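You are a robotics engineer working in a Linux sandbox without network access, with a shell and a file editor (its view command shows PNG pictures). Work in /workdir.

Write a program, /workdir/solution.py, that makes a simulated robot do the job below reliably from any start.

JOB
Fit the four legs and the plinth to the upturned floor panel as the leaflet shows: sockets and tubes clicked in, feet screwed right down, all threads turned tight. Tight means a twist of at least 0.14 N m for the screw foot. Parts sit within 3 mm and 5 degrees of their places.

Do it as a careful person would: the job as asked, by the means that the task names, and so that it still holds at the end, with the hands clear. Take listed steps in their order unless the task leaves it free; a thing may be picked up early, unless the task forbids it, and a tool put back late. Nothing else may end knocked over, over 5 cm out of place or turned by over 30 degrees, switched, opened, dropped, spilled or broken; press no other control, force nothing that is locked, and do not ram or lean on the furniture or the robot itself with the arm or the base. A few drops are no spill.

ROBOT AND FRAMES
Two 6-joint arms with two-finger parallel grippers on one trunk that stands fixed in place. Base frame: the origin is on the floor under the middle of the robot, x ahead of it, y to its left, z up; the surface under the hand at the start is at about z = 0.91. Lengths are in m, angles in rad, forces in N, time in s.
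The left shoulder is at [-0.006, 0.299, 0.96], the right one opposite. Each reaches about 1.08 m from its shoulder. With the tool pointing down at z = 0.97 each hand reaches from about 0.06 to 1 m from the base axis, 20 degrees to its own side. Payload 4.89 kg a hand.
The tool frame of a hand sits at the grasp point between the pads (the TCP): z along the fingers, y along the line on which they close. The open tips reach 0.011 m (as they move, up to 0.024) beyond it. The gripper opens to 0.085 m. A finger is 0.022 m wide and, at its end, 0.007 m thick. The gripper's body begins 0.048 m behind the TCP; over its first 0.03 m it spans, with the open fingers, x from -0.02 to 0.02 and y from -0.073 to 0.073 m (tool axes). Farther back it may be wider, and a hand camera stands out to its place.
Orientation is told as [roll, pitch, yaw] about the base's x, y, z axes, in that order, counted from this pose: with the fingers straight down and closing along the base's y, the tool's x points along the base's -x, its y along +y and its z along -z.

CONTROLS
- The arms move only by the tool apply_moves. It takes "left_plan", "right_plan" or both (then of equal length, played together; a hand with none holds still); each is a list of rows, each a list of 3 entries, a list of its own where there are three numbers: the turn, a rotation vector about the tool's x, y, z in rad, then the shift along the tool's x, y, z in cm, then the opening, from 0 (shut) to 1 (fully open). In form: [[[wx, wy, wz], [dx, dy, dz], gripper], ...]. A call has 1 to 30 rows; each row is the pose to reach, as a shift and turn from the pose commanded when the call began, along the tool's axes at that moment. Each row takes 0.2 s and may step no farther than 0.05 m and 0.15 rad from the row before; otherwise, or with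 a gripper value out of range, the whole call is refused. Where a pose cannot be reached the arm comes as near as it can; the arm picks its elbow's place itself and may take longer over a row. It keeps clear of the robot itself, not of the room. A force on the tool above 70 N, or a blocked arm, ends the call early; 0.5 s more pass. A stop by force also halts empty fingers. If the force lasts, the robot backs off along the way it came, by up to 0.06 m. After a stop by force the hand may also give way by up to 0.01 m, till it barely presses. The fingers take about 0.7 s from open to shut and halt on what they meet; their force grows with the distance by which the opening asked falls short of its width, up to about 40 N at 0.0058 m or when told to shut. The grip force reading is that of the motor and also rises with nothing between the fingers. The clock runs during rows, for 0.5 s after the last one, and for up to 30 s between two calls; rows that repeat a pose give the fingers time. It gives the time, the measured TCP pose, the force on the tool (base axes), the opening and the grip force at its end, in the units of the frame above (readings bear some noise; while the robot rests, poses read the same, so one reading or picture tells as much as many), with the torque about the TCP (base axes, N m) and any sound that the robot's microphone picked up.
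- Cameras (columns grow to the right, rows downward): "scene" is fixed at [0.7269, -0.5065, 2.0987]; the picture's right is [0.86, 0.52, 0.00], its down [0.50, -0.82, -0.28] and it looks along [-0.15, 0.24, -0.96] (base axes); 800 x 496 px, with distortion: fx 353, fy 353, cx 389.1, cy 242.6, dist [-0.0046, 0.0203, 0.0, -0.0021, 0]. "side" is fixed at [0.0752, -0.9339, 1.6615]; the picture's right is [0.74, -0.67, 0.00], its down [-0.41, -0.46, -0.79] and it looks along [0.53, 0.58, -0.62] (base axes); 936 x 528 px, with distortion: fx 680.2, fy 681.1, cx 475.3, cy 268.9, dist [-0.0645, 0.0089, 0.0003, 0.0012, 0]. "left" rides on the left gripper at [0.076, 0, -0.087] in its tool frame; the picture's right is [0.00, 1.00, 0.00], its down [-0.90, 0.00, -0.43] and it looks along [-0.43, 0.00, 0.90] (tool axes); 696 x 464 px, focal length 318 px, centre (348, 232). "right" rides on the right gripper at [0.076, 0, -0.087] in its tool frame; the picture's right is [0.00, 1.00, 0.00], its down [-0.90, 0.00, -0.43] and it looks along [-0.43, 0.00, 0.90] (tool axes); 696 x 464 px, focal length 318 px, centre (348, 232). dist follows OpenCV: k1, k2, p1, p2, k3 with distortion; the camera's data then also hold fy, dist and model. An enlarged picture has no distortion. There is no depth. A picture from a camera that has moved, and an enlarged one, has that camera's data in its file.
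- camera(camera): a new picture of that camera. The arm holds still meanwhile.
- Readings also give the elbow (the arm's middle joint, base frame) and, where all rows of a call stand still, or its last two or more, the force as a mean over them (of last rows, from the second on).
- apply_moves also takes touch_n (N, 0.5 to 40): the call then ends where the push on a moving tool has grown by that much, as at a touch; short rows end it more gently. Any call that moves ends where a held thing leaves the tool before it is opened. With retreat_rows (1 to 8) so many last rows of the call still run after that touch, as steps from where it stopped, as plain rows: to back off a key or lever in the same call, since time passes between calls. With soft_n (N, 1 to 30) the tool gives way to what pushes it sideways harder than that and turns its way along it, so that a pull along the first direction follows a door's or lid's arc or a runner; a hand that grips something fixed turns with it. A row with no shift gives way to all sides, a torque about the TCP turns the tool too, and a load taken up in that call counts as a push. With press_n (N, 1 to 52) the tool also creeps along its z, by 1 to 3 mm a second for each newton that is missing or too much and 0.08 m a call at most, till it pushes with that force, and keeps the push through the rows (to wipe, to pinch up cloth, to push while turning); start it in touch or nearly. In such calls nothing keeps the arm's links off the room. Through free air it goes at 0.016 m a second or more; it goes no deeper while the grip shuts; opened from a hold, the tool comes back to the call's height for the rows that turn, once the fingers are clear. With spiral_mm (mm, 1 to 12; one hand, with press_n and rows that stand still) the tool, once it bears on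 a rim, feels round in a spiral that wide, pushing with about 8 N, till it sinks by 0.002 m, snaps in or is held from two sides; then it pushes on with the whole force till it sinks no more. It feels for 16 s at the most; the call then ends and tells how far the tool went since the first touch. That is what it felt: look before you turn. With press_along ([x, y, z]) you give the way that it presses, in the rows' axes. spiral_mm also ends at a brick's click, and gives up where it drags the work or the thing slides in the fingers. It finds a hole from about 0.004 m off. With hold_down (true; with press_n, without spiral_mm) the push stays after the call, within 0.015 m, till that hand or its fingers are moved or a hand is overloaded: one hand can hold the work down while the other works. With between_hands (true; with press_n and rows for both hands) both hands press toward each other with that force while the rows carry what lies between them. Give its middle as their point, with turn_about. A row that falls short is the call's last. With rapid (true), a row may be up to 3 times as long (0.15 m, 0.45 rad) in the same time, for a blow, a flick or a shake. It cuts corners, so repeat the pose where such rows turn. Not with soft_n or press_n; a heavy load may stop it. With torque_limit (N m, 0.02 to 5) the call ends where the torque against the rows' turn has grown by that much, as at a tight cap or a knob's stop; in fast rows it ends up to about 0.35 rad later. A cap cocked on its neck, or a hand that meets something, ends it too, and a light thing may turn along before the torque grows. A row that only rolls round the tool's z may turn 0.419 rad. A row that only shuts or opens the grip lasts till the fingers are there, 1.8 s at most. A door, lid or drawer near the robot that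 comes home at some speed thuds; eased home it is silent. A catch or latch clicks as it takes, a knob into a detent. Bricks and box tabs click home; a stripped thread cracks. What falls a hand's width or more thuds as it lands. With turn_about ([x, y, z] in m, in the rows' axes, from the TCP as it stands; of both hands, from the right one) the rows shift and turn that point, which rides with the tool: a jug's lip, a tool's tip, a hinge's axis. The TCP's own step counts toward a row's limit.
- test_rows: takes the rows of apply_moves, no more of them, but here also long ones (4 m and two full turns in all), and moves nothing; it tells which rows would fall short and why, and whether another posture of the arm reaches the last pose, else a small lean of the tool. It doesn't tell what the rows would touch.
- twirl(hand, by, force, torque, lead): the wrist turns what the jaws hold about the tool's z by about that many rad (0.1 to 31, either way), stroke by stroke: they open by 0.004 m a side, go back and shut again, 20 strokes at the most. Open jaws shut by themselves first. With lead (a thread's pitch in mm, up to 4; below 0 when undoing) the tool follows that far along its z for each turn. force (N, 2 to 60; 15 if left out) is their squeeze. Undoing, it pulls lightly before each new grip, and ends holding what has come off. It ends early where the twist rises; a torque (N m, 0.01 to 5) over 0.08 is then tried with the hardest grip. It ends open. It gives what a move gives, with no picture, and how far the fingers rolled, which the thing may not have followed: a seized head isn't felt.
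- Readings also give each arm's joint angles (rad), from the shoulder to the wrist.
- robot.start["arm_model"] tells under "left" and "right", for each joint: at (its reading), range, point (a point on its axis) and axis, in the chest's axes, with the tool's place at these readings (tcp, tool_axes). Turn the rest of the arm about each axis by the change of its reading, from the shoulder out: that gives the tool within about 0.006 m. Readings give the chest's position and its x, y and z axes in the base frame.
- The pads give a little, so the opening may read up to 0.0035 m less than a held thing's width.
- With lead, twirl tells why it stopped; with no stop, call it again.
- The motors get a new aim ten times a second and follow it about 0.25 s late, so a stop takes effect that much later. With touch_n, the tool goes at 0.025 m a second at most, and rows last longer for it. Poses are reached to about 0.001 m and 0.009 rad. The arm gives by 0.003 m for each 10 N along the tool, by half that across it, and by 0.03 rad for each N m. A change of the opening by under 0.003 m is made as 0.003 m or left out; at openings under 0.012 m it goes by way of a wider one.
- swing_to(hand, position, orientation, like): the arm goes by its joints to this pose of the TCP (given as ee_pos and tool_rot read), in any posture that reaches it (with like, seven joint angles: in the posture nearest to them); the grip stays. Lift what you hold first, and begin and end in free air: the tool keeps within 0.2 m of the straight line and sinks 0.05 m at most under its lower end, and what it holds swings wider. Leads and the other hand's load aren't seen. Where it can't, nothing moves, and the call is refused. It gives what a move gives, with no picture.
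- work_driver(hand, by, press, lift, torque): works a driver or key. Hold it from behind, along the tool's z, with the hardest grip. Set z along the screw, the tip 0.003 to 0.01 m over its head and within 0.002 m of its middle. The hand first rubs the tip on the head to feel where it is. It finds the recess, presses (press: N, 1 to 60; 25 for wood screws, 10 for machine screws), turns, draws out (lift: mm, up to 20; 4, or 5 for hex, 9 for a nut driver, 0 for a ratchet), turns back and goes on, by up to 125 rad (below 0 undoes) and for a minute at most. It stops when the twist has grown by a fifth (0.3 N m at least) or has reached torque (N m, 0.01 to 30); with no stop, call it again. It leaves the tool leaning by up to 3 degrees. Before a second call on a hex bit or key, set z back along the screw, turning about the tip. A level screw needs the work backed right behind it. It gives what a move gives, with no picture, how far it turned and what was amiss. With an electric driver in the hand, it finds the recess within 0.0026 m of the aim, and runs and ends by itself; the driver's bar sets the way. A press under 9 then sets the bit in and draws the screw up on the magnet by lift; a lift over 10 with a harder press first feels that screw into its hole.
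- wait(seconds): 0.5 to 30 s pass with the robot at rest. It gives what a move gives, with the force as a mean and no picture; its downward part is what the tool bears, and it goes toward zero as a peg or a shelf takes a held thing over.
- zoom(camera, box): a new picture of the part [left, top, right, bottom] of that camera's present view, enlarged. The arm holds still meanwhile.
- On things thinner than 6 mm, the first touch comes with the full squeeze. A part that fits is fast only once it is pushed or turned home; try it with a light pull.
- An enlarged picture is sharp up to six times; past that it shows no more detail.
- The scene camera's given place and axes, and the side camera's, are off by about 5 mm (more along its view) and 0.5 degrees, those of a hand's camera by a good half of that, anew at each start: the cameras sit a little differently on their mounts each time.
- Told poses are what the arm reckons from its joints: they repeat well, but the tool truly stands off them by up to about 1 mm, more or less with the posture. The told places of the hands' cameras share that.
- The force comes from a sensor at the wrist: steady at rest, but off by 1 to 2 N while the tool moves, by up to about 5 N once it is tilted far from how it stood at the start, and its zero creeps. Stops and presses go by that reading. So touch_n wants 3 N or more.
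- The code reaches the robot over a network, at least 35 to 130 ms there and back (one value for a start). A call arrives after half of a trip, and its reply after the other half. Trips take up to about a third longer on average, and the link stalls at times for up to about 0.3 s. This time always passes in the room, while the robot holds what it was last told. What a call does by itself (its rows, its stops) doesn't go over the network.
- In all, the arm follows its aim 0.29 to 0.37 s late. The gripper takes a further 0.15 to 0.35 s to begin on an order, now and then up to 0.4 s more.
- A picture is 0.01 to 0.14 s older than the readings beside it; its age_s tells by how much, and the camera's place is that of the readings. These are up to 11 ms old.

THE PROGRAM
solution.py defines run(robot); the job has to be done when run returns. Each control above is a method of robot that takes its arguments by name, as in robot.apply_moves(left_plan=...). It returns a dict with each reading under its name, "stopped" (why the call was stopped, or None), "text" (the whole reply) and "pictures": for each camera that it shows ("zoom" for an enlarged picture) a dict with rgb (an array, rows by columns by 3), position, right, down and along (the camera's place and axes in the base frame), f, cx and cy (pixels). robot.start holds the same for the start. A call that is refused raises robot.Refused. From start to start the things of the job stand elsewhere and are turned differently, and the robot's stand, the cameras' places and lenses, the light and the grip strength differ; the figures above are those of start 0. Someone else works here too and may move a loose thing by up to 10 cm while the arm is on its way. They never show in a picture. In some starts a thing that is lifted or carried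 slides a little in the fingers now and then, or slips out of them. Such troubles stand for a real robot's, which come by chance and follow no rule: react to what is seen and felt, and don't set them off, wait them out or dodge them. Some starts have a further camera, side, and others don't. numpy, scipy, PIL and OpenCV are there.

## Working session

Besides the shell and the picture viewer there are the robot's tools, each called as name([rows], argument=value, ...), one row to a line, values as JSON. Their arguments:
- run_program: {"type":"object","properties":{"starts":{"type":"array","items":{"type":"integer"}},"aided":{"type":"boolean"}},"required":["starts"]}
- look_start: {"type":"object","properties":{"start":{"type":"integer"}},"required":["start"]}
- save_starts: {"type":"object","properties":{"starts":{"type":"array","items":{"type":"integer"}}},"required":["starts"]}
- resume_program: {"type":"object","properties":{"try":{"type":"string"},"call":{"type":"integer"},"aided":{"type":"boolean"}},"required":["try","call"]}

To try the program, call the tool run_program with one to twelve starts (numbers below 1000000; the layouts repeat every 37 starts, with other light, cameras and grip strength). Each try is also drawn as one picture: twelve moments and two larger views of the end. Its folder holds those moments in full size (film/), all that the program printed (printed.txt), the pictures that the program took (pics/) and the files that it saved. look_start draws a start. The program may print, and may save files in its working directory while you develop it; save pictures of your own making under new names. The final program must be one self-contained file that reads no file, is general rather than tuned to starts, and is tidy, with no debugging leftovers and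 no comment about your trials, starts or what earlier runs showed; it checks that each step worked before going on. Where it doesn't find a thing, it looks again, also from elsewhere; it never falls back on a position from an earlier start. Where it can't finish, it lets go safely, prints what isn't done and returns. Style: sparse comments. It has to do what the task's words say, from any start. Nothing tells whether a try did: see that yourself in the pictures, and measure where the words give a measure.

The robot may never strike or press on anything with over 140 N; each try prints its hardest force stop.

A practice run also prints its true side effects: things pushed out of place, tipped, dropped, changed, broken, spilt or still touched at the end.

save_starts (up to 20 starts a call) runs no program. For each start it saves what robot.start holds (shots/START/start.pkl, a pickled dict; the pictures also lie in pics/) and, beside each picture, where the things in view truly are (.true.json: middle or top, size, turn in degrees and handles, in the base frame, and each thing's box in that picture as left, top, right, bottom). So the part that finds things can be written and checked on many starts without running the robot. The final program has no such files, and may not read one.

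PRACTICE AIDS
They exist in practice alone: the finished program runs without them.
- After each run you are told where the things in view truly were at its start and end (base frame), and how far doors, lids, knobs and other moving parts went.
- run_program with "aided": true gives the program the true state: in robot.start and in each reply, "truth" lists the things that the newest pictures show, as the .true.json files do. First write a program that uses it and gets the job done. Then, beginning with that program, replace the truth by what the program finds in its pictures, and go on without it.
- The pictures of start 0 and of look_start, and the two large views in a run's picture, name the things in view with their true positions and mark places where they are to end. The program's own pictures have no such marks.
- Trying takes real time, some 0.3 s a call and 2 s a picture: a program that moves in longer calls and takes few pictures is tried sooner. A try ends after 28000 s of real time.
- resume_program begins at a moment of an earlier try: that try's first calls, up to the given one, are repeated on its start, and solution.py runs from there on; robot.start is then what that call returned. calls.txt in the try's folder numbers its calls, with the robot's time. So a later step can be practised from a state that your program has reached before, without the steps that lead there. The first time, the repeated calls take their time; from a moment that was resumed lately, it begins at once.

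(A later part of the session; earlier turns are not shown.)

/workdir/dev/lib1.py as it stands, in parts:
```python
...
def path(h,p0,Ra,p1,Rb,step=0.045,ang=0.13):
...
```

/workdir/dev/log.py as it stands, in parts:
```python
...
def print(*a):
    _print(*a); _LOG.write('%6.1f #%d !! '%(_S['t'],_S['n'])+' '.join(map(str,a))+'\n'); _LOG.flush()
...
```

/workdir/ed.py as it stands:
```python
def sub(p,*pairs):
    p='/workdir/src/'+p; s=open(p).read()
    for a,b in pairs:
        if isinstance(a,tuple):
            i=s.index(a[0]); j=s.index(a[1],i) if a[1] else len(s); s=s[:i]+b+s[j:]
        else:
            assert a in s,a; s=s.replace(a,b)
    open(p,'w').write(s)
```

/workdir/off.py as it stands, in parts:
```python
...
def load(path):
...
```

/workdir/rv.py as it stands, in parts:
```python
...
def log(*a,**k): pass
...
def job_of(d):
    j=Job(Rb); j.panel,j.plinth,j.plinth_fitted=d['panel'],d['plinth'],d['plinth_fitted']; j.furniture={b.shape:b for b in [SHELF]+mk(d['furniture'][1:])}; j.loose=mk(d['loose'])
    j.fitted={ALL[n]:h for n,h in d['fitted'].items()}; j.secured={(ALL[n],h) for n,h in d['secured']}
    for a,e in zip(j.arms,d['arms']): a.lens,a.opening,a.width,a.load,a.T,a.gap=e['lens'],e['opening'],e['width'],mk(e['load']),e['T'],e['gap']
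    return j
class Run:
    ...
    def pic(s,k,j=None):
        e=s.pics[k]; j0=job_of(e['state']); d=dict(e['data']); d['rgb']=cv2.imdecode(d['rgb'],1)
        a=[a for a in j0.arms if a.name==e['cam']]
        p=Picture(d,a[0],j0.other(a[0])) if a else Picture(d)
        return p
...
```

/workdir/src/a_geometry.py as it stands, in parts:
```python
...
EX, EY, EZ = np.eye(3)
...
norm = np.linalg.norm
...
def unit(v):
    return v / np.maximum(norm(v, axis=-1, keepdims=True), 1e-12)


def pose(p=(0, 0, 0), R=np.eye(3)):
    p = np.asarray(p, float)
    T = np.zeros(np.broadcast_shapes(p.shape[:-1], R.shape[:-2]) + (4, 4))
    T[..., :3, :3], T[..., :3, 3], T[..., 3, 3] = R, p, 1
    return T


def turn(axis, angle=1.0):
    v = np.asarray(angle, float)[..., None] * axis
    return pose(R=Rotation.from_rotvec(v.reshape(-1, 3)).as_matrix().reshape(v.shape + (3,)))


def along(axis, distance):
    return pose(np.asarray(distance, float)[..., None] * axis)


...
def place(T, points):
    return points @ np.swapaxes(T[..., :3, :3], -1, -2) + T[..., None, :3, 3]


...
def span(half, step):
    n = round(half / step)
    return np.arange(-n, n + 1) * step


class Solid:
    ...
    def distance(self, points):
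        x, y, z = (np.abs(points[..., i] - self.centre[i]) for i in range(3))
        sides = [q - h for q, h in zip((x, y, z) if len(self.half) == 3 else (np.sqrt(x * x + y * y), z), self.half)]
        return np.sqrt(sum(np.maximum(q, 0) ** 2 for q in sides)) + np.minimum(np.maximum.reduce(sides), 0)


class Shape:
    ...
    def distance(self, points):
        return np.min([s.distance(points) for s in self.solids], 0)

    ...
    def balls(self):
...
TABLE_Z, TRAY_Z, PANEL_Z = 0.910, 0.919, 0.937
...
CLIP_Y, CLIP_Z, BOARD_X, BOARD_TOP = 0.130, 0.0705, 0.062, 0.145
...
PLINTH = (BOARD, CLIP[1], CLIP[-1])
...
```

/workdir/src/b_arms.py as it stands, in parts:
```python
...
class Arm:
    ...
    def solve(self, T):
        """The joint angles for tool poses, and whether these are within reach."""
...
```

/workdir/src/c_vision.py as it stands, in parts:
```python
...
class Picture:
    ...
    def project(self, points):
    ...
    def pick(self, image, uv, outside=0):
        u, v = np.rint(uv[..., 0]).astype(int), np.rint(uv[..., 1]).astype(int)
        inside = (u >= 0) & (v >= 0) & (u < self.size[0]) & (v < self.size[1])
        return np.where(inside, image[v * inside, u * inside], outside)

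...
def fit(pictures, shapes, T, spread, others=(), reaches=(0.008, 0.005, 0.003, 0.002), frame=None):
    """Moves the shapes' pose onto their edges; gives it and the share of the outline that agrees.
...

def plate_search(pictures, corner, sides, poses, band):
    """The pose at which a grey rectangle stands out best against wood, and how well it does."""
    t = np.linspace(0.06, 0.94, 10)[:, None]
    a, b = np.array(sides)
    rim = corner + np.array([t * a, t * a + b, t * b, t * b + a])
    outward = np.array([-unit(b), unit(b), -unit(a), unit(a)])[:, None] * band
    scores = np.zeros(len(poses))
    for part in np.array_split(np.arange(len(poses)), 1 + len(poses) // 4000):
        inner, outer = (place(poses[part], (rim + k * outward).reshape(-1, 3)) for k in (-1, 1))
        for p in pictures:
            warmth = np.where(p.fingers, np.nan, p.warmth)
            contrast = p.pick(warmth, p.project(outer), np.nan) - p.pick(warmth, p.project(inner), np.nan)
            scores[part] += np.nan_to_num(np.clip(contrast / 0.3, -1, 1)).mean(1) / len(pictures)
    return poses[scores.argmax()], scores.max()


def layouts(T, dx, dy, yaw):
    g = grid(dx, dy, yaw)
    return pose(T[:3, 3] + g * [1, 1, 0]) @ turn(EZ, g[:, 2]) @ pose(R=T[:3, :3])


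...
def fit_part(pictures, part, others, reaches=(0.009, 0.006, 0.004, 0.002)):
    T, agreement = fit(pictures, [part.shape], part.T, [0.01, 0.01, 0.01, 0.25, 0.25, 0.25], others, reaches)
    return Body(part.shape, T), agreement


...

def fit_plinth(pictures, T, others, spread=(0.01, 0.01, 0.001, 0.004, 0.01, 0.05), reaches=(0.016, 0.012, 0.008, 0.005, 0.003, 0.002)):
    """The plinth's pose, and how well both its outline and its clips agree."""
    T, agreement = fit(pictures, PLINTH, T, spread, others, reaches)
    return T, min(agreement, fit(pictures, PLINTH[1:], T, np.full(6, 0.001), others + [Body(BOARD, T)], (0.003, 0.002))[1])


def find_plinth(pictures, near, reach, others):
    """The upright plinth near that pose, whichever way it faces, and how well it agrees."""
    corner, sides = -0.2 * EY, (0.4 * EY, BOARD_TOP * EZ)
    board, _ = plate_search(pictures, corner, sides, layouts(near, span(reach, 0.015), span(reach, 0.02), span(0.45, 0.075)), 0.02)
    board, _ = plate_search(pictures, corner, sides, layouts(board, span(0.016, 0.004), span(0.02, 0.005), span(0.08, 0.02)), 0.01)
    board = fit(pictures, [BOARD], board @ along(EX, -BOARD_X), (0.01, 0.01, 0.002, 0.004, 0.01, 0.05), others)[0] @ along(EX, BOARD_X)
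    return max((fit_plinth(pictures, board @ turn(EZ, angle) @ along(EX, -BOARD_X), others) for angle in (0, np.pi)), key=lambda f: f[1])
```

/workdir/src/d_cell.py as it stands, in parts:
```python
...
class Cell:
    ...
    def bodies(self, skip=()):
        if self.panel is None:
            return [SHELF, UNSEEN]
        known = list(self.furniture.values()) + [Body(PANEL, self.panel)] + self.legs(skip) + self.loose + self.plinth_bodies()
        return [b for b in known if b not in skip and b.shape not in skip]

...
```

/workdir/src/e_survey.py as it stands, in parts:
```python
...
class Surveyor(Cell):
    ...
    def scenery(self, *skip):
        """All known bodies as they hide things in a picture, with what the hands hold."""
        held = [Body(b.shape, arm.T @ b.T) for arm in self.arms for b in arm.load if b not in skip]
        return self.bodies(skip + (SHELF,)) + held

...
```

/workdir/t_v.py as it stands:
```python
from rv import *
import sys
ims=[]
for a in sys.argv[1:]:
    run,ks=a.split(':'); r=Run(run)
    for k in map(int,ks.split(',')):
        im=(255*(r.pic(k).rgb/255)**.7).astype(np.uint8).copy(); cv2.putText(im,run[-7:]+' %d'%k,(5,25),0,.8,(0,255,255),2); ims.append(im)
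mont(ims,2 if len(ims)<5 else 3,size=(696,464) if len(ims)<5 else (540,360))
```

run_program(starts=[38,39,40,48,60,64,69,65], aided=true)

```text
start 38: the program ran to its end; ended at 787 s after 383 calls; force stops 0; side effects: none; picture: runs/022_start38/film.png
truly, at the start (base frame, m): unit floor panel middle [0.639, 0.0, 0.928], turned -90.0 degrees; plinth board middle [0.904, 0.055, 0.991], turned -94.0 degrees; leg socket middle [0.541, 0.26, 0.947], turned -90.0 degrees; leg socket middle [0.566, 0.42, 0.932], turned 56.0 degrees; leg socket middle [0.499, -0.302, 0.941], turned -36.0 degrees; leg socket middle [0.501, -0.423, 0.932], turned -172.0 degrees; leg tube middle [0.612, 0.318, 0.935], turned -56.0 degrees; leg tube middle [0.734, 0.431, 0.926], turned 89.0 degrees; leg tube middle [0.623, -0.286, 0.935], turned -45.0 degrees; leg tube middle [0.693, -0.329, 0.935], turned -45.0 degrees; screw foot middle [0.686, 0.288, 0.944], turned 139.0 degrees; screw foot middle [0.83, 0.332, 0.933], turned 91.0 degrees; screw foot middle [0.712, -0.263, 0.944], turned 104.0 degrees; screw foot middle [0.825, -0.309, 0.933], turned -118.0 degrees; leg parts board middle [0.639, 0.0, 0.925], turned -90.0 degrees
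truly, at the end (base frame, m): unit floor panel middle [0.639, 0.0, 0.928], turned -90.0 degrees; plinth board middle [0.904, 0.055, 0.991], turned -94.0 degrees; leg socket middle [0.683, 0.13, 0.948], turned 11.0 degrees; leg socket middle [0.533, 0.13, 0.948], turned 171.0 degrees; leg socket middle [0.533, -0.13, 0.948], turned -15.0 degrees; leg socket middle [0.683, -0.13, 0.948], turned -80.0 degrees; leg tube middle [0.533, 0.13, 1.0], turned 45.0 degrees; leg tube middle [0.683, 0.13, 1.0], turned 105.0 degrees; leg tube middle [0.683, -0.13, 1.0], turned -150.0 degrees; leg tube middle [0.533, -0.13, 1.0], turned -51.0 degrees; screw foot middle [0.686, 0.288, 0.944], turned 139.0 degrees; screw foot middle [0.83, 0.332, 0.933], turned 91.0 degrees; screw foot middle [0.712, -0.263, 0.944], turned 104.0 degrees; screw foot middle [0.825, -0.308, 0.933], turned -122.0 degrees
Trying again: the plinth was not found standing.
Trying again: the plinth was not found standing.
Trying again: the plinth was not found standing.
Trying again: the plinth was not found standing.
Trying again: the plinth was not found standing.
Trying again: the plinth was not found standing.
Giving up: too many tries.
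Not done: foot 1, foot 2, foot 3, foot 4, plinth.
end t=787 calls 383 pics 126 cpu 60

start 39: the program ran to its end; ended at 1344 s after 650 calls; force stops 0; side effects: none; picture: runs/022_start39/film.png
truly, at the start (base frame, m): unit floor panel middle [0.739, -0.05, 0.928], turned -90.0 degrees; plinth board middle [0.967, -0.037, 0.991], turned -90.0 degrees; leg socket middle [0.708, 0.21, 0.941], turned 66.0 degrees; leg socket middle [0.59, 0.312, 0.941], turned -37.0 degrees; leg socket middle [0.59, -0.287, 0.941], turned 174.0 degrees; leg socket middle [0.591, -0.458, 0.931], turned 63.0 degrees; leg tube middle [0.812, 0.195, 0.976], turned -152.0 degrees; leg tube middle [0.792, 0.274, 0.935], turned -35.0 degrees; leg tube middle [0.784, -0.299, 0.935], turned 27.0 degrees; leg tube middle [0.762, -0.434, 0.935], turned 56.0 degrees; screw foot middle [0.919, 0.228, 0.935], turned 133.0 degrees; screw foot middle [0.799, 0.364, 0.935], turned -92.0 degrees; screw foot middle [0.862, -0.31, 0.945], turned -90.0 degrees; screw foot middle [0.839, -0.475, 0.929], turned 170.0 degrees; leg parts board middle [0.739, -0.05, 0.925], turned -90.0 degrees
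truly, at the end (base frame, m): unit floor panel middle [0.738, -0.054, 0.928], turned -89.0 degrees; plinth board middle [0.812, -0.053, 1.009], turned -89.0 degrees; leg socket middle [0.782, 0.077, 0.948], turned 34.0 degrees; leg socket middle [0.632, 0.075, 0.948], turned -58.0 degrees; leg socket middle [0.634, -0.185, 0.948], turned -166.0 degrees; leg socket middle [0.784, -0.183, 0.948], turned -11.0 degrees; leg tube middle [0.632, 0.075, 1.0], turned 113.0 degrees; leg tube middle [0.782, 0.077, 1.0], turned 139.0 degrees; leg tube middle [0.634, -0.185, 1.0], turned -60.0 degrees; leg tube middle [0.784, -0.183, 1.0], turned -161.0 degrees; screw foot middle [0.632, 0.075, 1.062], turned 114.0 degrees; screw foot middle [0.782, 0.077, 1.062], turned -33.0 degrees; screw foot middle [0.784, -0.183, 1.062], turned -62.0 degrees; screw foot middle [0.634, -0.185, 1.062], turned -79.0 degrees
All parts are fitted.
end t=1344 calls 650 pics 122 cpu 64

start 40: the program ran to its end; ended at 1312 s after 659 calls; force stops 0; side effects: none; picture: runs/022_start40/film.png
truly, at the start (base frame, m): unit floor panel middle [0.642, -0.024, 0.928], turned -90.0 degrees; plinth board middle [0.877, 0.099, 0.991], turned 93.0 degrees; leg socket middle [0.483, 0.242, 0.94], turned 92.0 degrees; leg socket middle [0.472, 0.348, 0.938], turned 99.0 degrees; leg socket middle [0.541, -0.26, 0.947], turned -90.0 degrees; leg socket middle [0.486, -0.344, 0.94], turned 26.0 degrees; leg tube middle [0.615, 0.297, 0.935], turned -61.0 degrees; leg tube middle [0.686, 0.338, 0.935], turned -30.0 degrees; leg tube middle [0.705, -0.301, 0.935], turned -58.0 degrees; leg tube middle [0.617, -0.344, 0.935], turned -66.0 degrees; screw foot middle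 [0.762, 0.26, 0.945], turned -90.0 degrees; screw foot middle [0.82, 0.421, 0.935], turned 91.0 degrees; screw foot middle [0.685, -0.374, 0.944], turned 153.0 degrees; screw foot middle [0.799, -0.39, 0.945], turned -77.0 degrees; leg parts board middle [0.639, 0.0, 0.925], turned -90.0 degrees
truly, at the end (base frame, m): unit floor panel middle [0.641, -0.024, 0.928], turned -90.0 degrees; plinth board middle [0.713, -0.024, 1.009], turned -90.0 degrees; leg socket middle [0.685, 0.106, 0.948], turned 72.0 degrees; leg socket middle [0.535, 0.106, 0.948], turned 84.0 degrees; leg socket middle [0.535, -0.154, 0.948], turned 176.0 degrees; leg socket middle [0.685, -0.154, 0.948], turned 64.0 degrees; leg tube middle [0.535, 0.106, 1.0], turned 33.0 degrees; leg tube middle [0.685, 0.106, 1.0], turned 137.0 degrees; leg tube middle [0.535, -0.154, 1.0], turned 161.0 degrees; leg tube middle [0.685, -0.154, 1.0], turned -70.0 degrees; screw foot middle [0.685, 0.106, 1.062], turned 31.0 degrees; screw foot middle [0.535, 0.106, 1.062], turned -85.0 degrees; screw foot middle [0.535, -0.154, 1.062], turned 172.0 degrees; screw foot middle [0.685, -0.154, 1.062], turned -62.0 degrees
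All parts are fitted.
end t=1312 calls 659 pics 127 cpu 70

start 48: the program ran to its end; ended at 1672 s after 771 calls; force stops 0; side effects: none; picture: runs/022_start48/film.png
truly, at the start (base frame, m): unit floor panel middle [0.794, -0.052, 0.928], turned -90.0 degrees; plinth board middle [1.021, -0.05, 0.991], turned -90.0 degrees; leg socket middle [0.746, 0.187, 0.941], turned -99.0 degrees; leg socket middle [0.619, 0.33, 0.932], turned -58.0 degrees; leg socket middle [0.654, -0.315, 0.941], turned -43.0 degrees; leg socket middle [0.637, -0.419, 0.94], turned 146.0 degrees; leg tube middle [0.83, 0.228, 0.935], turned 36.0 degrees; leg tube middle [0.806, 0.335, 0.935], turned -51.0 degrees; leg tube middle [0.795, -0.279, 0.935], turned -5.0 degrees; leg tube middle [0.846, -0.383, 0.935], turned 14.0 degrees; screw foot middle [1.029, 0.228, 0.935], turned -13.0 degrees; screw foot middle [0.934, 0.36, 0.935], turned -179.0 degrees; screw foot middle [0.916, -0.313, 0.945], turned -90.0 degrees; screw foot middle [0.884, -0.465, 0.935], turned 61.0 degrees
truly, at the end (base frame, m): unit floor panel middle [0.794, -0.053, 0.928], turned -90.0 degrees; plinth board middle [0.867, -0.053, 1.009], turned -90.0 degrees; leg socket middle [0.839, 0.077, 0.948], turned -114.0 degrees; leg socket middle [0.689, 0.078, 0.948], turned -112.0 degrees; leg socket middle [0.838, -0.183, 0.948], turned -14.0 degrees; leg socket middle [0.688, -0.182, 0.948], turned 21.0 degrees; leg tube middle [0.689, 0.078, 1.0], turned 47.0 degrees; leg tube middle [0.839, 0.077, 1.0], turned 153.0 degrees; leg tube middle [0.838, -0.183, 1.0], turned -162.0 degrees; leg tube middle [0.688, -0.182, 1.0], turned 176.0 degrees; screw foot middle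 [0.688, -0.182, 1.062], turned -35.0 degrees; screw foot middle [0.839, 0.077, 1.062], turned 93.0 degrees; screw foot middle [0.689, 0.078, 1.062], turned 145.0 degrees; screw foot middle [0.838, -0.183, 1.062], turned 149.0 degrees
Trying again: a socket is no longer where it was.
Trying again: the foot cannot be set in as it is held.
All parts are fitted.
end t=1672 calls 771 pics 159 cpu 87

start 60: the program ran to its end; ended at 1179 s after 514 calls; force stops 0; side effects: none; picture: runs/022_start60/film.png
truly, at the start (base frame, m): unit floor panel middle [0.739, -0.15, 0.928], turned -90.0 degrees; plinth board middle [1.003, -0.153, 0.991], turned -91.0 degrees; leg socket middle [0.596, 0.092, 0.941], turned -136.0 degrees; leg socket middle [0.64, 0.255, 0.938], turned -175.0 degrees; leg socket middle [0.583, -0.485, 0.94], turned -20.0 degrees; leg socket middle [0.67, -0.575, 0.932], turned -17.0 degrees; leg tube middle [0.708, 0.111, 0.935], turned -120.0 degrees; leg tube middle [0.779, 0.135, 0.935], turned 149.0 degrees; leg tube middle [0.713, -0.419, 0.935], turned -114.0 degrees; leg tube middle [0.765, -0.569, 0.932], turned -90.0 degrees; screw foot middle [0.931, 0.17, 0.929], turned 70.0 degrees; screw foot middle [0.86, 0.327, 0.935], turned -153.0 degrees; screw foot middle [0.822, -0.496, 0.945], turned -140.0 degrees; screw foot middle [0.782, -0.406, 0.944], turned 16.0 degrees
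truly, at the end (base frame, m): unit floor panel middle [0.74, -0.151, 0.928], turned -90.0 degrees; plinth board middle [1.003, -0.153, 0.991], turned -91.0 degrees; leg socket middle [0.635, -0.021, 0.948], turned -1.0 degrees; leg socket middle [0.785, -0.021, 0.948], turned 82.0 degrees; leg socket middle [0.635, -0.281, 0.948], turned 112.0 degrees; leg socket middle [0.785, -0.281, 0.948], turned 73.0 degrees; leg tube middle [0.785, -0.021, 1.0], turned 122.0 degrees; leg tube middle [0.635, -0.021, 1.0], turned 60.0 degrees; leg tube middle [0.635, -0.281, 1.0], turned -177.0 degrees; leg tube middle [0.785, -0.281, 1.0], turned -72.0 degrees; screw foot middle [0.931, 0.17, 0.929], turned 70.0 degrees; screw foot middle [0.86, 0.327, 0.935], turned -153.0 degrees; screw foot middle [0.822, -0.497, 0.945], turned -140.0 degrees; screw foot middle [0.783, -0.407, 0.944], turned 16.0 degrees
Trying again: a tube was not gripped.
Trying again: a tube was not gripped.
Trying again: a tube could not be reached.
Trying again: the plinth is not where it was.
Trying again: the plinth is not where it was.
Trying again: the plinth is not where it was.
Trying again: the plinth is not where it was.
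Trying again: the plinth is not where it was.
Trying again: the plinth is not where it was.
Giving up: too many tries.
Not done: foot 1, foot 2, foot 3, foot 4, plinth.
end t=1179 calls 514 pics 160 cpu 86

start 64: the program ran to its end; ended at 1321 s after 662 calls; force stops 0; side effects: none; picture: runs/022_start64/film.png
truly, at the start (base frame, m): unit floor panel middle [0.582, -0.047, 0.928], turned -91.0 degrees; plinth board middle [0.869, -0.035, 0.991], turned -83.0 degrees; leg socket middle [0.428, 0.195, 0.94], turned 161.0 degrees; leg socket middle [0.423, 0.336, 0.938], turned -167.0 degrees; leg socket middle [0.481, -0.305, 0.947], turned -91.0 degrees; leg socket middle [0.432, -0.427, 0.941], turned 144.0 degrees; leg tube middle [0.545, 0.197, 0.935], turned 164.0 degrees; leg tube middle [0.685, 0.495, 0.926], turned 63.0 degrees; leg tube middle [0.658, -0.315, 0.976], turned 101.0 degrees; leg tube middle [0.643, -0.394, 0.935], turned 5.0 degrees; screw foot middle [0.778, 0.249, 0.929], turned 80.0 degrees; screw foot middle [0.628, 0.29, 0.944], turned -177.0 degrees; screw foot middle [0.617, -0.46, 0.936], turned 120.0 degrees; screw foot middle [0.565, -0.316, 0.944], turned -144.0 degrees; leg parts board middle [0.582, -0.047, 0.925], turned -91.0 degrees
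truly, at the end (base frame, m): unit floor panel middle [0.582, -0.048, 0.928], turned -91.0 degrees; plinth board middle [0.655, -0.049, 1.009], turned -91.0 degrees; leg socket middle [0.478, 0.084, 0.948], turned 93.0 degrees; leg socket middle [0.628, 0.082, 0.948], turned -153.0 degrees; leg socket middle [0.475, -0.176, 0.948], turned 161.0 degrees; leg socket middle [0.625, -0.178, 0.948], turned 171.0 degrees; leg tube middle [0.478, 0.084, 1.0], turned -39.0 degrees; leg tube middle [0.628, 0.082, 1.0], turned -131.0 degrees; leg tube middle [0.625, -0.178, 1.0], turned -178.0 degrees; leg tube middle [0.475, -0.176, 1.0], turned 162.0 degrees; screw foot middle [0.478, 0.084, 1.062], turned 29.0 degrees; screw foot middle [0.628, 0.082, 1.062], turned 92.0 degrees; screw foot middle [0.475, -0.176, 1.062], turned 39.0 degrees; screw foot middle [0.625, -0.178, 1.062], turned -149.0 degrees
Trying again: a tube could not be reached.
All parts are fitted.
end t=1321 calls 662 pics 130 cpu 86

start 69: the program ran to its end; ended at 1272 s after 658 calls; force stops 0; side effects: none; picture: runs/022_start69/film.png
truly, at the start (base frame, m): unit floor panel middle [0.58, -0.046, 0.928], turned -91.0 degrees; plinth board middle [0.866, -0.037, 0.991], turned -88.0 degrees; leg socket middle [0.42, 0.201, 0.938], turned 98.0 degrees; leg socket middle [0.538, 0.26, 0.941], turned -7.0 degrees; leg socket middle [0.437, -0.282, 0.941], turned 148.0 degrees; leg socket middle [0.473, -0.45, 0.938], turned -83.0 degrees; leg tube middle [0.637, 0.237, 0.935], turned -113.0 degrees; leg tube middle [0.56, 0.335, 0.935], turned 97.0 degrees; leg tube middle [0.611, -0.335, 0.935], turned -143.0 degrees; leg tube middle [0.61, -0.436, 0.935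], turned -77.0 degrees; screw foot middle [0.766, 0.205, 0.935], turned 167.0 degrees; screw foot middle [0.82, 0.333, 0.935], turned 166.0 degrees; screw foot middle [0.695, -0.472, 0.929], turned 54.0 degrees; screw foot middle [0.542, -0.323, 0.944], turned -156.0 degrees; leg parts board middle [0.58, -0.046, 0.925], turned -91.0 degrees
truly, at the end (base frame, m): unit floor panel middle [0.58, -0.047, 0.928], turned -90.0 degrees; plinth board middle [0.653, -0.047, 1.009], turned -90.0 degrees; leg socket middle [0.475, 0.084, 0.948], turned 68.0 degrees; leg socket middle [0.625, 0.083, 0.948], turned -44.0 degrees; leg socket middle [0.473, -0.176, 0.948], turned 163.0 degrees; leg socket middle [0.623, -0.177, 0.948], turned -157.0 degrees; leg tube middle [0.625, 0.083, 1.0], turned 135.0 degrees; leg tube middle [0.475, 0.084, 1.0], turned 34.0 degrees; leg tube middle [0.473, -0.176, 1.0], turned -56.0 degrees; leg tube middle [0.623, -0.177, 1.0], turned -98.0 degrees; screw foot middle [0.625, 0.083, 1.062], turned 139.0 degrees; screw foot middle [0.475, 0.084, 1.062], turned 13.0 degrees; screw foot middle [0.473, -0.176, 1.062], turned -8.0 degrees; screw foot middle [0.623, -0.177, 1.062], turned -90.0 degrees
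All parts are fitted.
end t=1272 calls 658 pics 130 cpu 75

start 65: the program ran to its end; ended at 2393 s after 1277 calls; force stops 0; side effects: none; picture: runs/022_start65/film.png
truly, at the start (base frame, m): unit floor panel middle [0.789, -0.15, 0.928], turned -90.0 degrees; plinth board middle [1.047, -0.129, 0.991], turned 86.0 degrees; leg socket middle [0.623, 0.128, 0.94], turned -160.0 degrees; leg socket middle [0.624, 0.235, 0.938], turned 113.0 degrees; leg socket middle [0.651, -0.396, 0.941], turned -102.0 degrees; leg socket middle [0.694, -0.576, 0.932], turned -19.0 degrees; leg tube middle [0.767, 0.094, 0.935], turned 123.0 degrees; leg tube middle [0.761, 0.213, 0.935], turned -113.0 degrees; leg tube middle [0.847, -0.441, 0.935], turned 121.0 degrees; leg tube middle [0.762, -0.47, 0.935], turned 107.0 degrees; screw foot middle [0.863, 0.11, 0.944], turned -20.0 degrees; screw foot middle [1.001, 0.23, 0.929], turned 78.0 degrees; screw foot middle [0.905, -0.574, 0.929], turned 176.0 degrees; screw foot middle [0.804, -0.569, 0.933], turned -25.0 degrees
truly, at the end (base frame, m): unit floor panel middle [0.789, -0.15, 0.928], turned -90.0 degrees; plinth board middle [0.861, -0.15, 1.009], turned -90.0 degrees; leg socket middle [0.684, -0.02, 0.948], turned 122.0 degrees; leg socket middle [0.834, -0.02, 0.948], turned -149.0 degrees; leg socket middle [0.683, -0.28, 0.948], turned -95.0 degrees; leg socket middle [0.833, -0.28, 0.948], turned -106.0 degrees; leg tube middle [0.834, -0.02, 1.0], turned 136.0 degrees; leg tube middle [0.684, -0.02, 1.0], turned 32.0 degrees; leg tube middle [0.683, -0.28, 1.0], turned -78.0 degrees; leg tube middle [0.833, -0.28, 1.0], turned 168.0 degrees; screw foot middle [0.834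, -0.02, 1.062], turned -50.0 degrees; screw foot middle [0.684, -0.02, 1.062], turned 82.0 degrees; screw foot middle [0.683, -0.28, 1.062], turned -113.0 degrees; screw foot middle [0.833, -0.28, 1.062], turned 6.0 degrees
Trying again: a tube could not be reached.
Trying again: a tube could not be reached.
Trying again: a foot is not yet down and tight.
Trying again: a foot is not yet down and tight.
All parts are fitted.
end t=2392 calls 1277 pics 177 cpu 118
```

```bash
cd /workdir && grep -h "plinth\|standing" runs/022_start38/log.txt | head -5 | cut -c1-150; grep -h "plinth\|standing" runs/022_start60/log.txt | head -5 | cut -c1-150;  grep -n "!!" -B4 runs/022_start38/log.txt | head -6 | cut -c1-150; grep -h "not yet down" -B22 runs/022_start65/log.txt | grep -v " nip " | head -12 | cut -c1-150
```

```text
  75.7 #47 p22 plinth 0.17 [0.84, -0.02, 0.92] [-3.3, 0.8, -179.5] ERR [-93.8, -73.4, 6.8] yaw -269.6/-94.0 tilt 0
 529.9 #252 p72 plinth 0.2 [0.86, 0.01, 0.92] [0.5, -1.2, 179.7] ERR [-70.8, -41.9, 4.2] yaw 89.7/-94.0 tilt 0
 548.7 #262 p76 plinth 0.13 [0.47, -0.05, 0.94] [0.33, 1.99, -0.28] ERR [-405.6, -105.9, 18.1] yaw -90.3/-94.0 tilt 0
 548.7 #262 !! Trying again: the plinth was not found standing.
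 576.6 #276 p82 plinth 0.26 [0.86, 0.02, 0.92] [0.3, -1.1, 179.7] ERR [-70.5, -32.2, 4.3] yaw 89.7/-94.0 tilt 0
  79.3 #48 p22 plinth 0.31 [0.97, -0.15, 0.91] [0.0, -6.2, -1.2] ERR [-8.7, 3.3, -4.2] yaw -91.2/-91.0 tilt 0
 736.1 #337 p94 plinth 0.37 [0.97, -0.15, 0.91] [0.15, 1.87, -1.23] ERR [0.9, 1.6, -12.5] yaw -91.2/-91.0 tilt 0
 763.6 #350 p100 standing 0.3 [1.53, 0.1, -2.76] [-0.44, -0.32, -0.42] ERR [2.0, 2.0, -15.1] yaw -91.6/-91.0 tilt 0
 763.6 #350 !! Trying again: the plinth is not where it was.
 816.1 #369 p106 plinth 0.36 [0.97, -0.15, 0.91] [-0.1, 1.51, -1.43] ERR [0.6, 3.0, -12.8] yaw -91.4/-91.0 tilt 0
91- 501.6 #236 p66 press 48 [3.7, 3.4, 35.5] 1011.6 sounds=heard: snap
92- 511.3 #243 p68 panel 0.74 [-1.24, 1.36] PERR [-0.4, 0.4]
93- 529.9 #252 p72 plinth 0.2 [0.86, 0.01, 0.92] [0.5, -1.2, 179.7] ERR [-70.8, -41.9, 4.2] yaw 89.7/-94.0 tilt 0
94- 548.7 #262 p76 plinth 0.13 [0.47, -0.05, 0.94] [0.33, 1.99, -0.28] ERR [-405.6, -105.9, 18.1] yaw -90.3/-94.0 tilt 0
95: 548.7 #262 !! Trying again: the plinth was not found standing.
96- 558.1 #267 p78 panel 0.74 [-0.24, 0.02] PERR [-1.6, 1.7]
1323.2 #652 p125 held turn [-7.0, 0.1, 15.7]
1333.3 #662 p125 twist 0.01
1339.9 #665 p125 held turn [-6.9, 0.1, 15.8]
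1350.4 #675 p125 twist 0.04
1359.8 #680 !! Trying again: a foot is not yet down and tight.
--
1664.2 #895 p129 held turn [-7.3, -0.0, 15.5]
1675.3 #905 p129 twist -0.02
1681.9 #908 p129 held turn [-6.9, 0.3, 15.7]
1692.2 #918 p129 twist 0.01
1701.8 #923 !! Trying again: a foot is not yet down and tight.
```

```bash
cd /workdir && python3 t_v.py 022_start38:69,70,71,72 022_start60:91,99; sed -i 's/\.astype(np.uint8).copy(); cv2.putText/.astype(np.uint8)[...,::-1].copy(); cv2.putText/' t_v.py; python3 t_v.py 022_start38:69,70,72 022_start60:91,94,99;  awk '{n=substr($2,2)+0} n>=425 && n<=500' runs/022_start65/log.txt | grep -v " panel " | awk '$4!="nip" || ++k<10' | head -42 | cut -c1-130
```

```text
 987.2 #425 p119 gripped 47.9
1006.3 #432 p121 in hand 0.5 [-0.72, -0.38, -0.0] [0.0, -0.32, 0.0] ERR [0.1, -0.1, -1.1] tilt 0.3/1
1006.3 #432 p121 target 0.56 [1.5, -0.66, -0.69] PERR [-2.5, -0.4]
1009.7 #434 p121 lowered 4 [0.6, 0.2, 17.7] [1.1, 0.3, -0.2]
1011.5 #435 p121 lowered 10 [0.7, 0.1, 17.7] [1.2, 0.3, 0.0]
1014.2 #436 p121 lowered None [1.5, -0.2, 8.8] [0.4, 1.3, 0.4]
1028.8 #443 p123 target 0.71 [1.5, -1.2, 7.6] PERR [-1.4, 0.2]
1028.8 #443 p123 stroke 2.16 24.0 9.3
1040.0 #447 p123 turned 1.96 0.13 [-1.5, -1.3, 1.9] stopped=stopped in row 14 (right hand): the torq
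1041.0 #448 p123 nip 0.2
1042.0 #449 p123 nip 0.21
1043.0 #450 p123 nip 0.2
1044.0 #451 p123 nip 0.2
1044.9 #452 p123 nip 0.17
1045.9 #453 p123 nip 0.21
1046.9 #454 p123 nip 0.2
1047.9 #455 p123 nip 0.2
1048.8 #456 p123 nip 0.2
1050.2 #457 p123 twist 0.03
1056.1 #462 p125 target 0.74 [1.6, -1.0, 6.6] PERR [-1.4, 0.2]
1056.1 #462 p125 tighten 24.0 70.0 holder=left
1083.9 #470 p125 held turn [-7.1, -0.1, 15.6]
1094.0 #480 p125 twist 0.06
1101.8 #483 p125 held turn [-6.8, -0.1, 15.6]
1111.9 #493 p125 twist 0.04
1117.0 #496 p125 held turn [-1.56, 0.12, 2.97] stopped=stopped in row 4 (right hand): the torqu
```

View /workdir/pics/m.png

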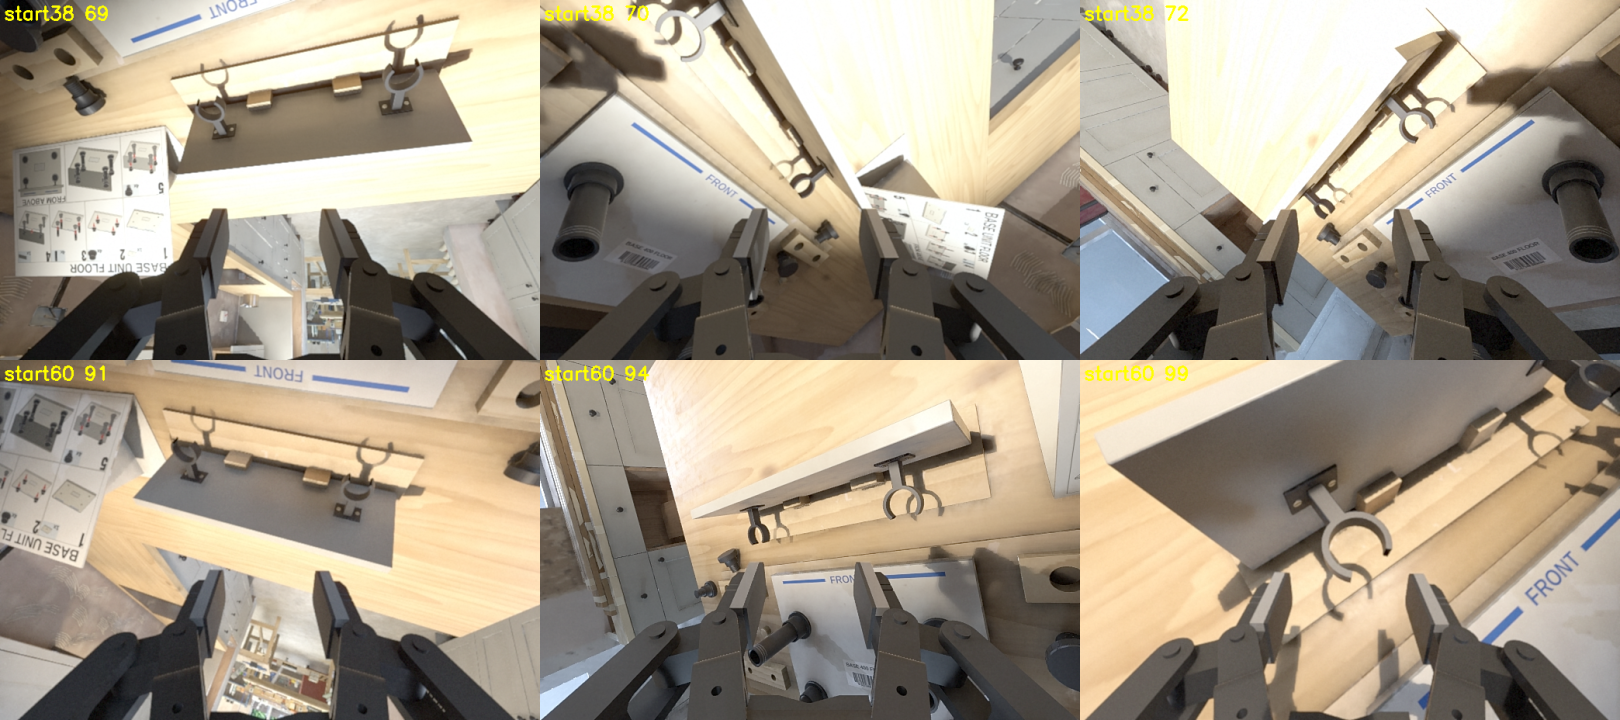

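```bash
cd /workdir && grep -h -B3 "a tube could not\|a tube was not gr" runs/02[12]*/log.txt | grep -v "!!\|^--" | cut -c14-110 | grep -v "^ *inspect" | paste - - - | cut -c1-220; cat > mk_pl.py <<'E'
from rv import *
import os,sys
os.makedirs('pl',exist_ok=True)
for d in sys.argv[1:]:
    d=os.path.basename(d); r=Run(d); seen=0
    for l in open(r.dir+'/log.txt'):
        w=l.split()
        if len(w)>4 and w[3]=='plinth' and w[4]!='on':
            k=int(w[2][1:]); seen+=1
            if seen>3 or (seen>2 and d in('022_start38','022_start60')): break
            ks=[k-7,k-6,k-1,k] if seen==1 else [k-3,k-2,k-1,k]
            c=[t for t in r.pics[k]['truth'] if t['name']=='plinth board']
            if c: pickle.dump(dict(pics={q:r.pics[q] for q in ks},truth=c[0],state=r.states.get(r.pics[k]['n']),first=seen==1),open('pl/%s_%d.pkl'%(d,k),'wb'))
E
python3 mk_pl.py runs/020_* runs/021_* runs/022_*; ls pl | wc -l
```

```text
49 plan 1.82 13.7 75.9 [101.8, 15.2, 20.0, -0.3]	50 before 0.68 1.79	50 short [-2.3, -8.2, -35.9]
54 before 0.82 2.21	54 TEXT left hand out of reach, approached as far as the arm can: row 2 (row 2: joint 3 at its en	54 gripped 0.0
63 before 0.82 2.49	63 TEXT left hand out of reach, approached as far as the arm can: row 2 (row 2: joint 3 at its en	63 gripped 0.0
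76 plan 2.42 11.8 76.7 [107.4, 11.3, 16.0, -0.3]	77 before 0.9 2.73	77 short [-4.8, 3.0, -22.0]
49 plan 2.27 5.3 -86.9 [103.3, -17.5, 16.0, -0.6]	50 before 0.64 0.41	50 short [2.4, -0.2, -34.9]
43 plan 2.44 41.5 46.6 [78.6, 12.2, 8.0, -0.8]	44 before 0.88 2.58	44 short [7.4, 11.0, -18.3]
52 plan 1.43 32.8 -60.1 [62.1, -11.6, 16.0, 0.7]	53 before 0.62 2.79	53 short [0.6, 2.0, -4.4]
39
```

```bash
cd /workdir && grep -h -B2 "joint 3 at its" runs/022_start60/log.txt | head -3 | cut -c1-260; cat > t_x.py <<'E'
from rv import *
for run in ('021_start0','022_start60','022_start64','022_start65'):
    r=Run(run)
    for l in open(r.dir+'/log.txt'):
        if ' short [' in l or 'joint 3 at' in l:
            n=int(l.split()[1][1:]); j=job_of(r.states[n]); j0=job_of(r.states[n-1])
            a=max(j.arms,key=lambda a:-a.T[2,3]); a0=j0.arms[j.arms.index(a)]
            b=np.concatenate(a.balls(a.T,a.gap)); d=sorted((round(1e3*(x.distance(b[:,:3])-b[:,3]).min()),x.shape.name,int((x.distance(b[:,:3])-b[:,3]).argmin())) for x in j.bodies())[:3]
            print(run,n,a.name,a.T[:3,3].round(3),a.solve(a.T)[0].round(2),a0.solve(a0.T)[0].round(2)[2],d)
E
python3 t_x.py
```

```text
 423.2 #194 p53 plan 1.15 15.0 73.5 [108.8, 12.8, 20.0, -0.3]
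 429.8 #197 p54 before 0.82 2.21
 431.7 #198 p54 TEXT left hand out of reach, approached as far as the arm can: row 2 (row 2: joint 3 at its end (1 is at the shoulder); short by 0.008 m and 0.122 rad)
021_start0 170 right [ 0.594 -0.254  0.987] [ 0.15  0.26  1.67  1.83  1.79 -0.88] 1.64 [(15, 'tube', 82), (17, 'foot', 51), (23, 'tube', 0)]
022_start60 198 left [0.791 0.075 0.99 ] [ 0.32  1.2   0.03  0.98  1.72 -1.04] 0.5 [(19, 'tube', 0), (33, 'tray', 15), (42, 'shelf', 91)]
022_start60 201 left [0.79  0.075 0.993] [ 0.32  1.19  0.04  0.98  1.72 -1.04] 0.01 [(13, 'tube', 0), (38, 'tray', 48), (42, 'shelf', 91)]
022_start60 225 left [0.79  0.075 0.985] [0.33 1.18 0.08 1.   1.76 2.12] 0.36 [(16, 'tube', 33), (29, 'tray', 51), (42, 'shelf', 91)]
022_start60 228 left [0.79  0.075 0.988] [0.33 1.18 0.07 1.   1.76 2.12] 0.08 [(8, 'tube', 33), (34, 'tray', 15), (42, 'shelf', 91)]
022_start60 278 left [0.784 0.081 0.956] [ 0.48  0.79  1.46  3.    2.33 -1.07] 0.57 [(-4, 'tube', 35), (-3, 'tray', 49), (3, 'panel', 60)]
022_start64 174 right [ 0.636 -0.349  0.989] [-0.11  0.2   1.78  2.07  1.57  1.38] 1.77 [(19, 'foot', 51), (23, 'tube', 33), (34, 'tray', 15)]
022_start65 146 left [0.753 0.179 0.962] [ 0.37  0.95  0.72  1.15  2.3  -1.58] 1.22 [(-4, 'tube', 0), (0, 'tube', 27), (9, 'tray', 15)]
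022_start65 172 right [ 0.754 -0.472  0.951] [-0.42  0.4   1.85  2.7   1.15 -1.35] 1.61 [(0, 'tray', 17), (6, 'tube', 0), (37, 'tube', 46)]
```

```bash
cd /workdir && python3 - <<'E'
from ed import sub
sub('c_vision.py',
("""    T, agreement = fit(pictures, [part.shape], part.T, [0.01, 0.01, 0.01, 0.25, 0.25, 0.25], others, reaches)
""","""    T, agreement = fit(pictures, [part.shape], part.T, [0.01, 0.01, 0.01, 0.25, 0.25, 0], others, reaches, part.T @ pose(part.shape.middle))
"""),
(("def plate_search(","def layouts("),'''def plate_scores(pictures, corner, sides, poses, band, shade=0.0):
    """How well a grey rectangle in each pose stands out against wood: by being cooler or, with shade, darker."""
    t = np.linspace(0.06, 0.94, 10)[:, None]
    a, b = np.array(sides)
    rim = corner + np.array([t * a, t * a + b, t * b, t * b + a])
    outward = np.array([-unit(b), unit(b), -unit(a), unit(a)])[:, None] * band
    scores = np.zeros(len(poses))
    for p in pictures:
        tone = np.where(p.fingers, np.nan, p.warmth + shade * p.light)
        for part in np.array_split(np.arange(len(poses)), 1 + len(poses) // 4000):
            inner, outer = (p.pick(tone, p.project(place(poses[part], (rim + k * outward).reshape(-1, 3))), np.nan) for k in (-1, 1))
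            scores[part] += np.nan_to_num(np.clip((outer - inner) / 0.3, -1, 1)).mean(1) / len(pictures)
    return scores


def plate_search(pictures, corner, sides, poses, band, shade=0.0):
    scores = plate_scores(pictures, corner, sides, poses, band, shade)
    return poses[scores.argmax()], scores.max()


'''),
("spread=(0.01, 0.01, 0.001, 0.004, 0.01, 0.05), reaches=(0.016","spread=(0.01, 0.01, 0, 0, 0, 0.05), reaches=(0.016"),
(("def find_plinth(",None),'''def find_plinth(pictures, near, reach, others):
    """The upright plinth near that pose, whichever way it faces, and how well it agrees."""
    corner, sides, fits = -0.2 * EY, (0.4 * EY, BOARD_TOP * EZ), []
    poses = layouts(near, span(reach, 0.015), span(reach, 0.02), span(0.45, 0.075))
    scores = [plate_scores(pictures, corner, sides, poses, 0.02, shade) for shade in (0, 0.6)]
    for i in (0, 1, 0, 1, 0, 1):
        board = poses[scores[i].argmax()]
        for score in scores:
            score[norm(poses[:, :3, 3] - board[:3, 3], axis=1) < 0.025] = -1
        board, _ = plate_search(pictures, corner, sides, layouts(board, span(0.016, 0.004), span(0.02, 0.005), span(0.08, 0.02)), 0.01, 0.6 * i)
        fits += [fit_plinth(pictures, board @ turn(EZ, angle) @ along(EX, -BOARD_X), others) for angle in (0, np.pi)]
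        if max(f[1] for f in fits) > 0.45:
            break
    return max(fits, key=lambda f: f[1])
'''))
E
cat > t_pls.py <<'E'
from rv import *
import sys,os
for f in sorted(glob.glob('pl/*.pkl'))[int(sys.argv[1])::2]:
    d=pickle.load(open(f,'rb')); r=Run.__new__(Run); r.pics=d['pics']; P=[r.pic(k) for k in d['pics']]; c=d['truth']
    j=job_of(d['state'] or list(d['pics'].values())[-1]['state']); floor=PANEL_Z if c['centre'][2]>1.0 else TRAY_Z; t=time.time()
    T,a=find_plinth(P,pose(j.panel[:3,3]*[1,1,0]+[.3*(floor==TRAY_Z),0,floor]),.22 if floor==TRAY_Z else .15,j.scenery(*PLINTH))
    e=1e3*(place(T,np.array([[.0285,0,.0725]]))[0]-c['centre'])
    print('%s:%.2f,e%.0f,%.0fs'%(os.path.basename(f)[1:-4].replace('_start','.'),a,norm(e),time.time()-t),end='  ',flush=True)
E
export OMP_NUM_THREADS=1 OPENBLAS_NUM_THREADS=1;  (timeout 560 python3 t_pls.py 0 > /tmp/a.txt 2>&1 &  timeout 560 python3 t_pls.py 1 > /tmp/b.txt 2>&1; wait); cat /tmp/a.txt /tmp/b.txt
```

```text
20.0_104:0.63,e1,1s  20.0_22:0.66,e1,1s  20.28_76:0.45,e1,1s  20.3_22:0.52,e1,1s  20.3_74:0.70,e1,1s  20.8_77:0.31,e11,3s  21.0_22:0.64,e1,1s  21.11_22:0.68,e1,1s  21.23_22:0.65,e1,1s  21.8_22:0.27,e11,3s  21.8_76:0.69,e1,1s  22.38_72:0.57,e1,1s  22.39_68:0.67,e1,1s  22.40_66:0.49,e1,1s  22.48_22:0.58,e1,1s  22.60_22:0.60,e1,1s  22.64_22:0.68,e1,1s  22.65_22:0.51,e1,1s  22.65_92:0.53,e2,1s  22.69_67:0.68,e1,1s  20.0_130:0.22,e54,3s  20.28_22:0.49,e1,1s  20.28_83:0.54,e2,1s  20.3_67:0.52,e2,1s  20.8_22:0.27,e11,3s  20.8_84:0.71,e1,2s  21.0_77:0.61,e1,1s  21.11_77:0.68,e1,1s  21.23_68:0.65,e1,1s  21.8_69:0.30,e10,3s  22.38_22:0.54,e1,3s  22.39_22:0.68,e1,1s  22.40_22:0.54,e1,1s  22.40_73:0.69,e1,1s  22.48_85:0.57,e1,1s  22.60_94:0.61,e1,1s  22.64_77:0.68,e1,1s  22.65_85:0.51,e1,1s  22.69_22:0.68,e2,1s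  
```

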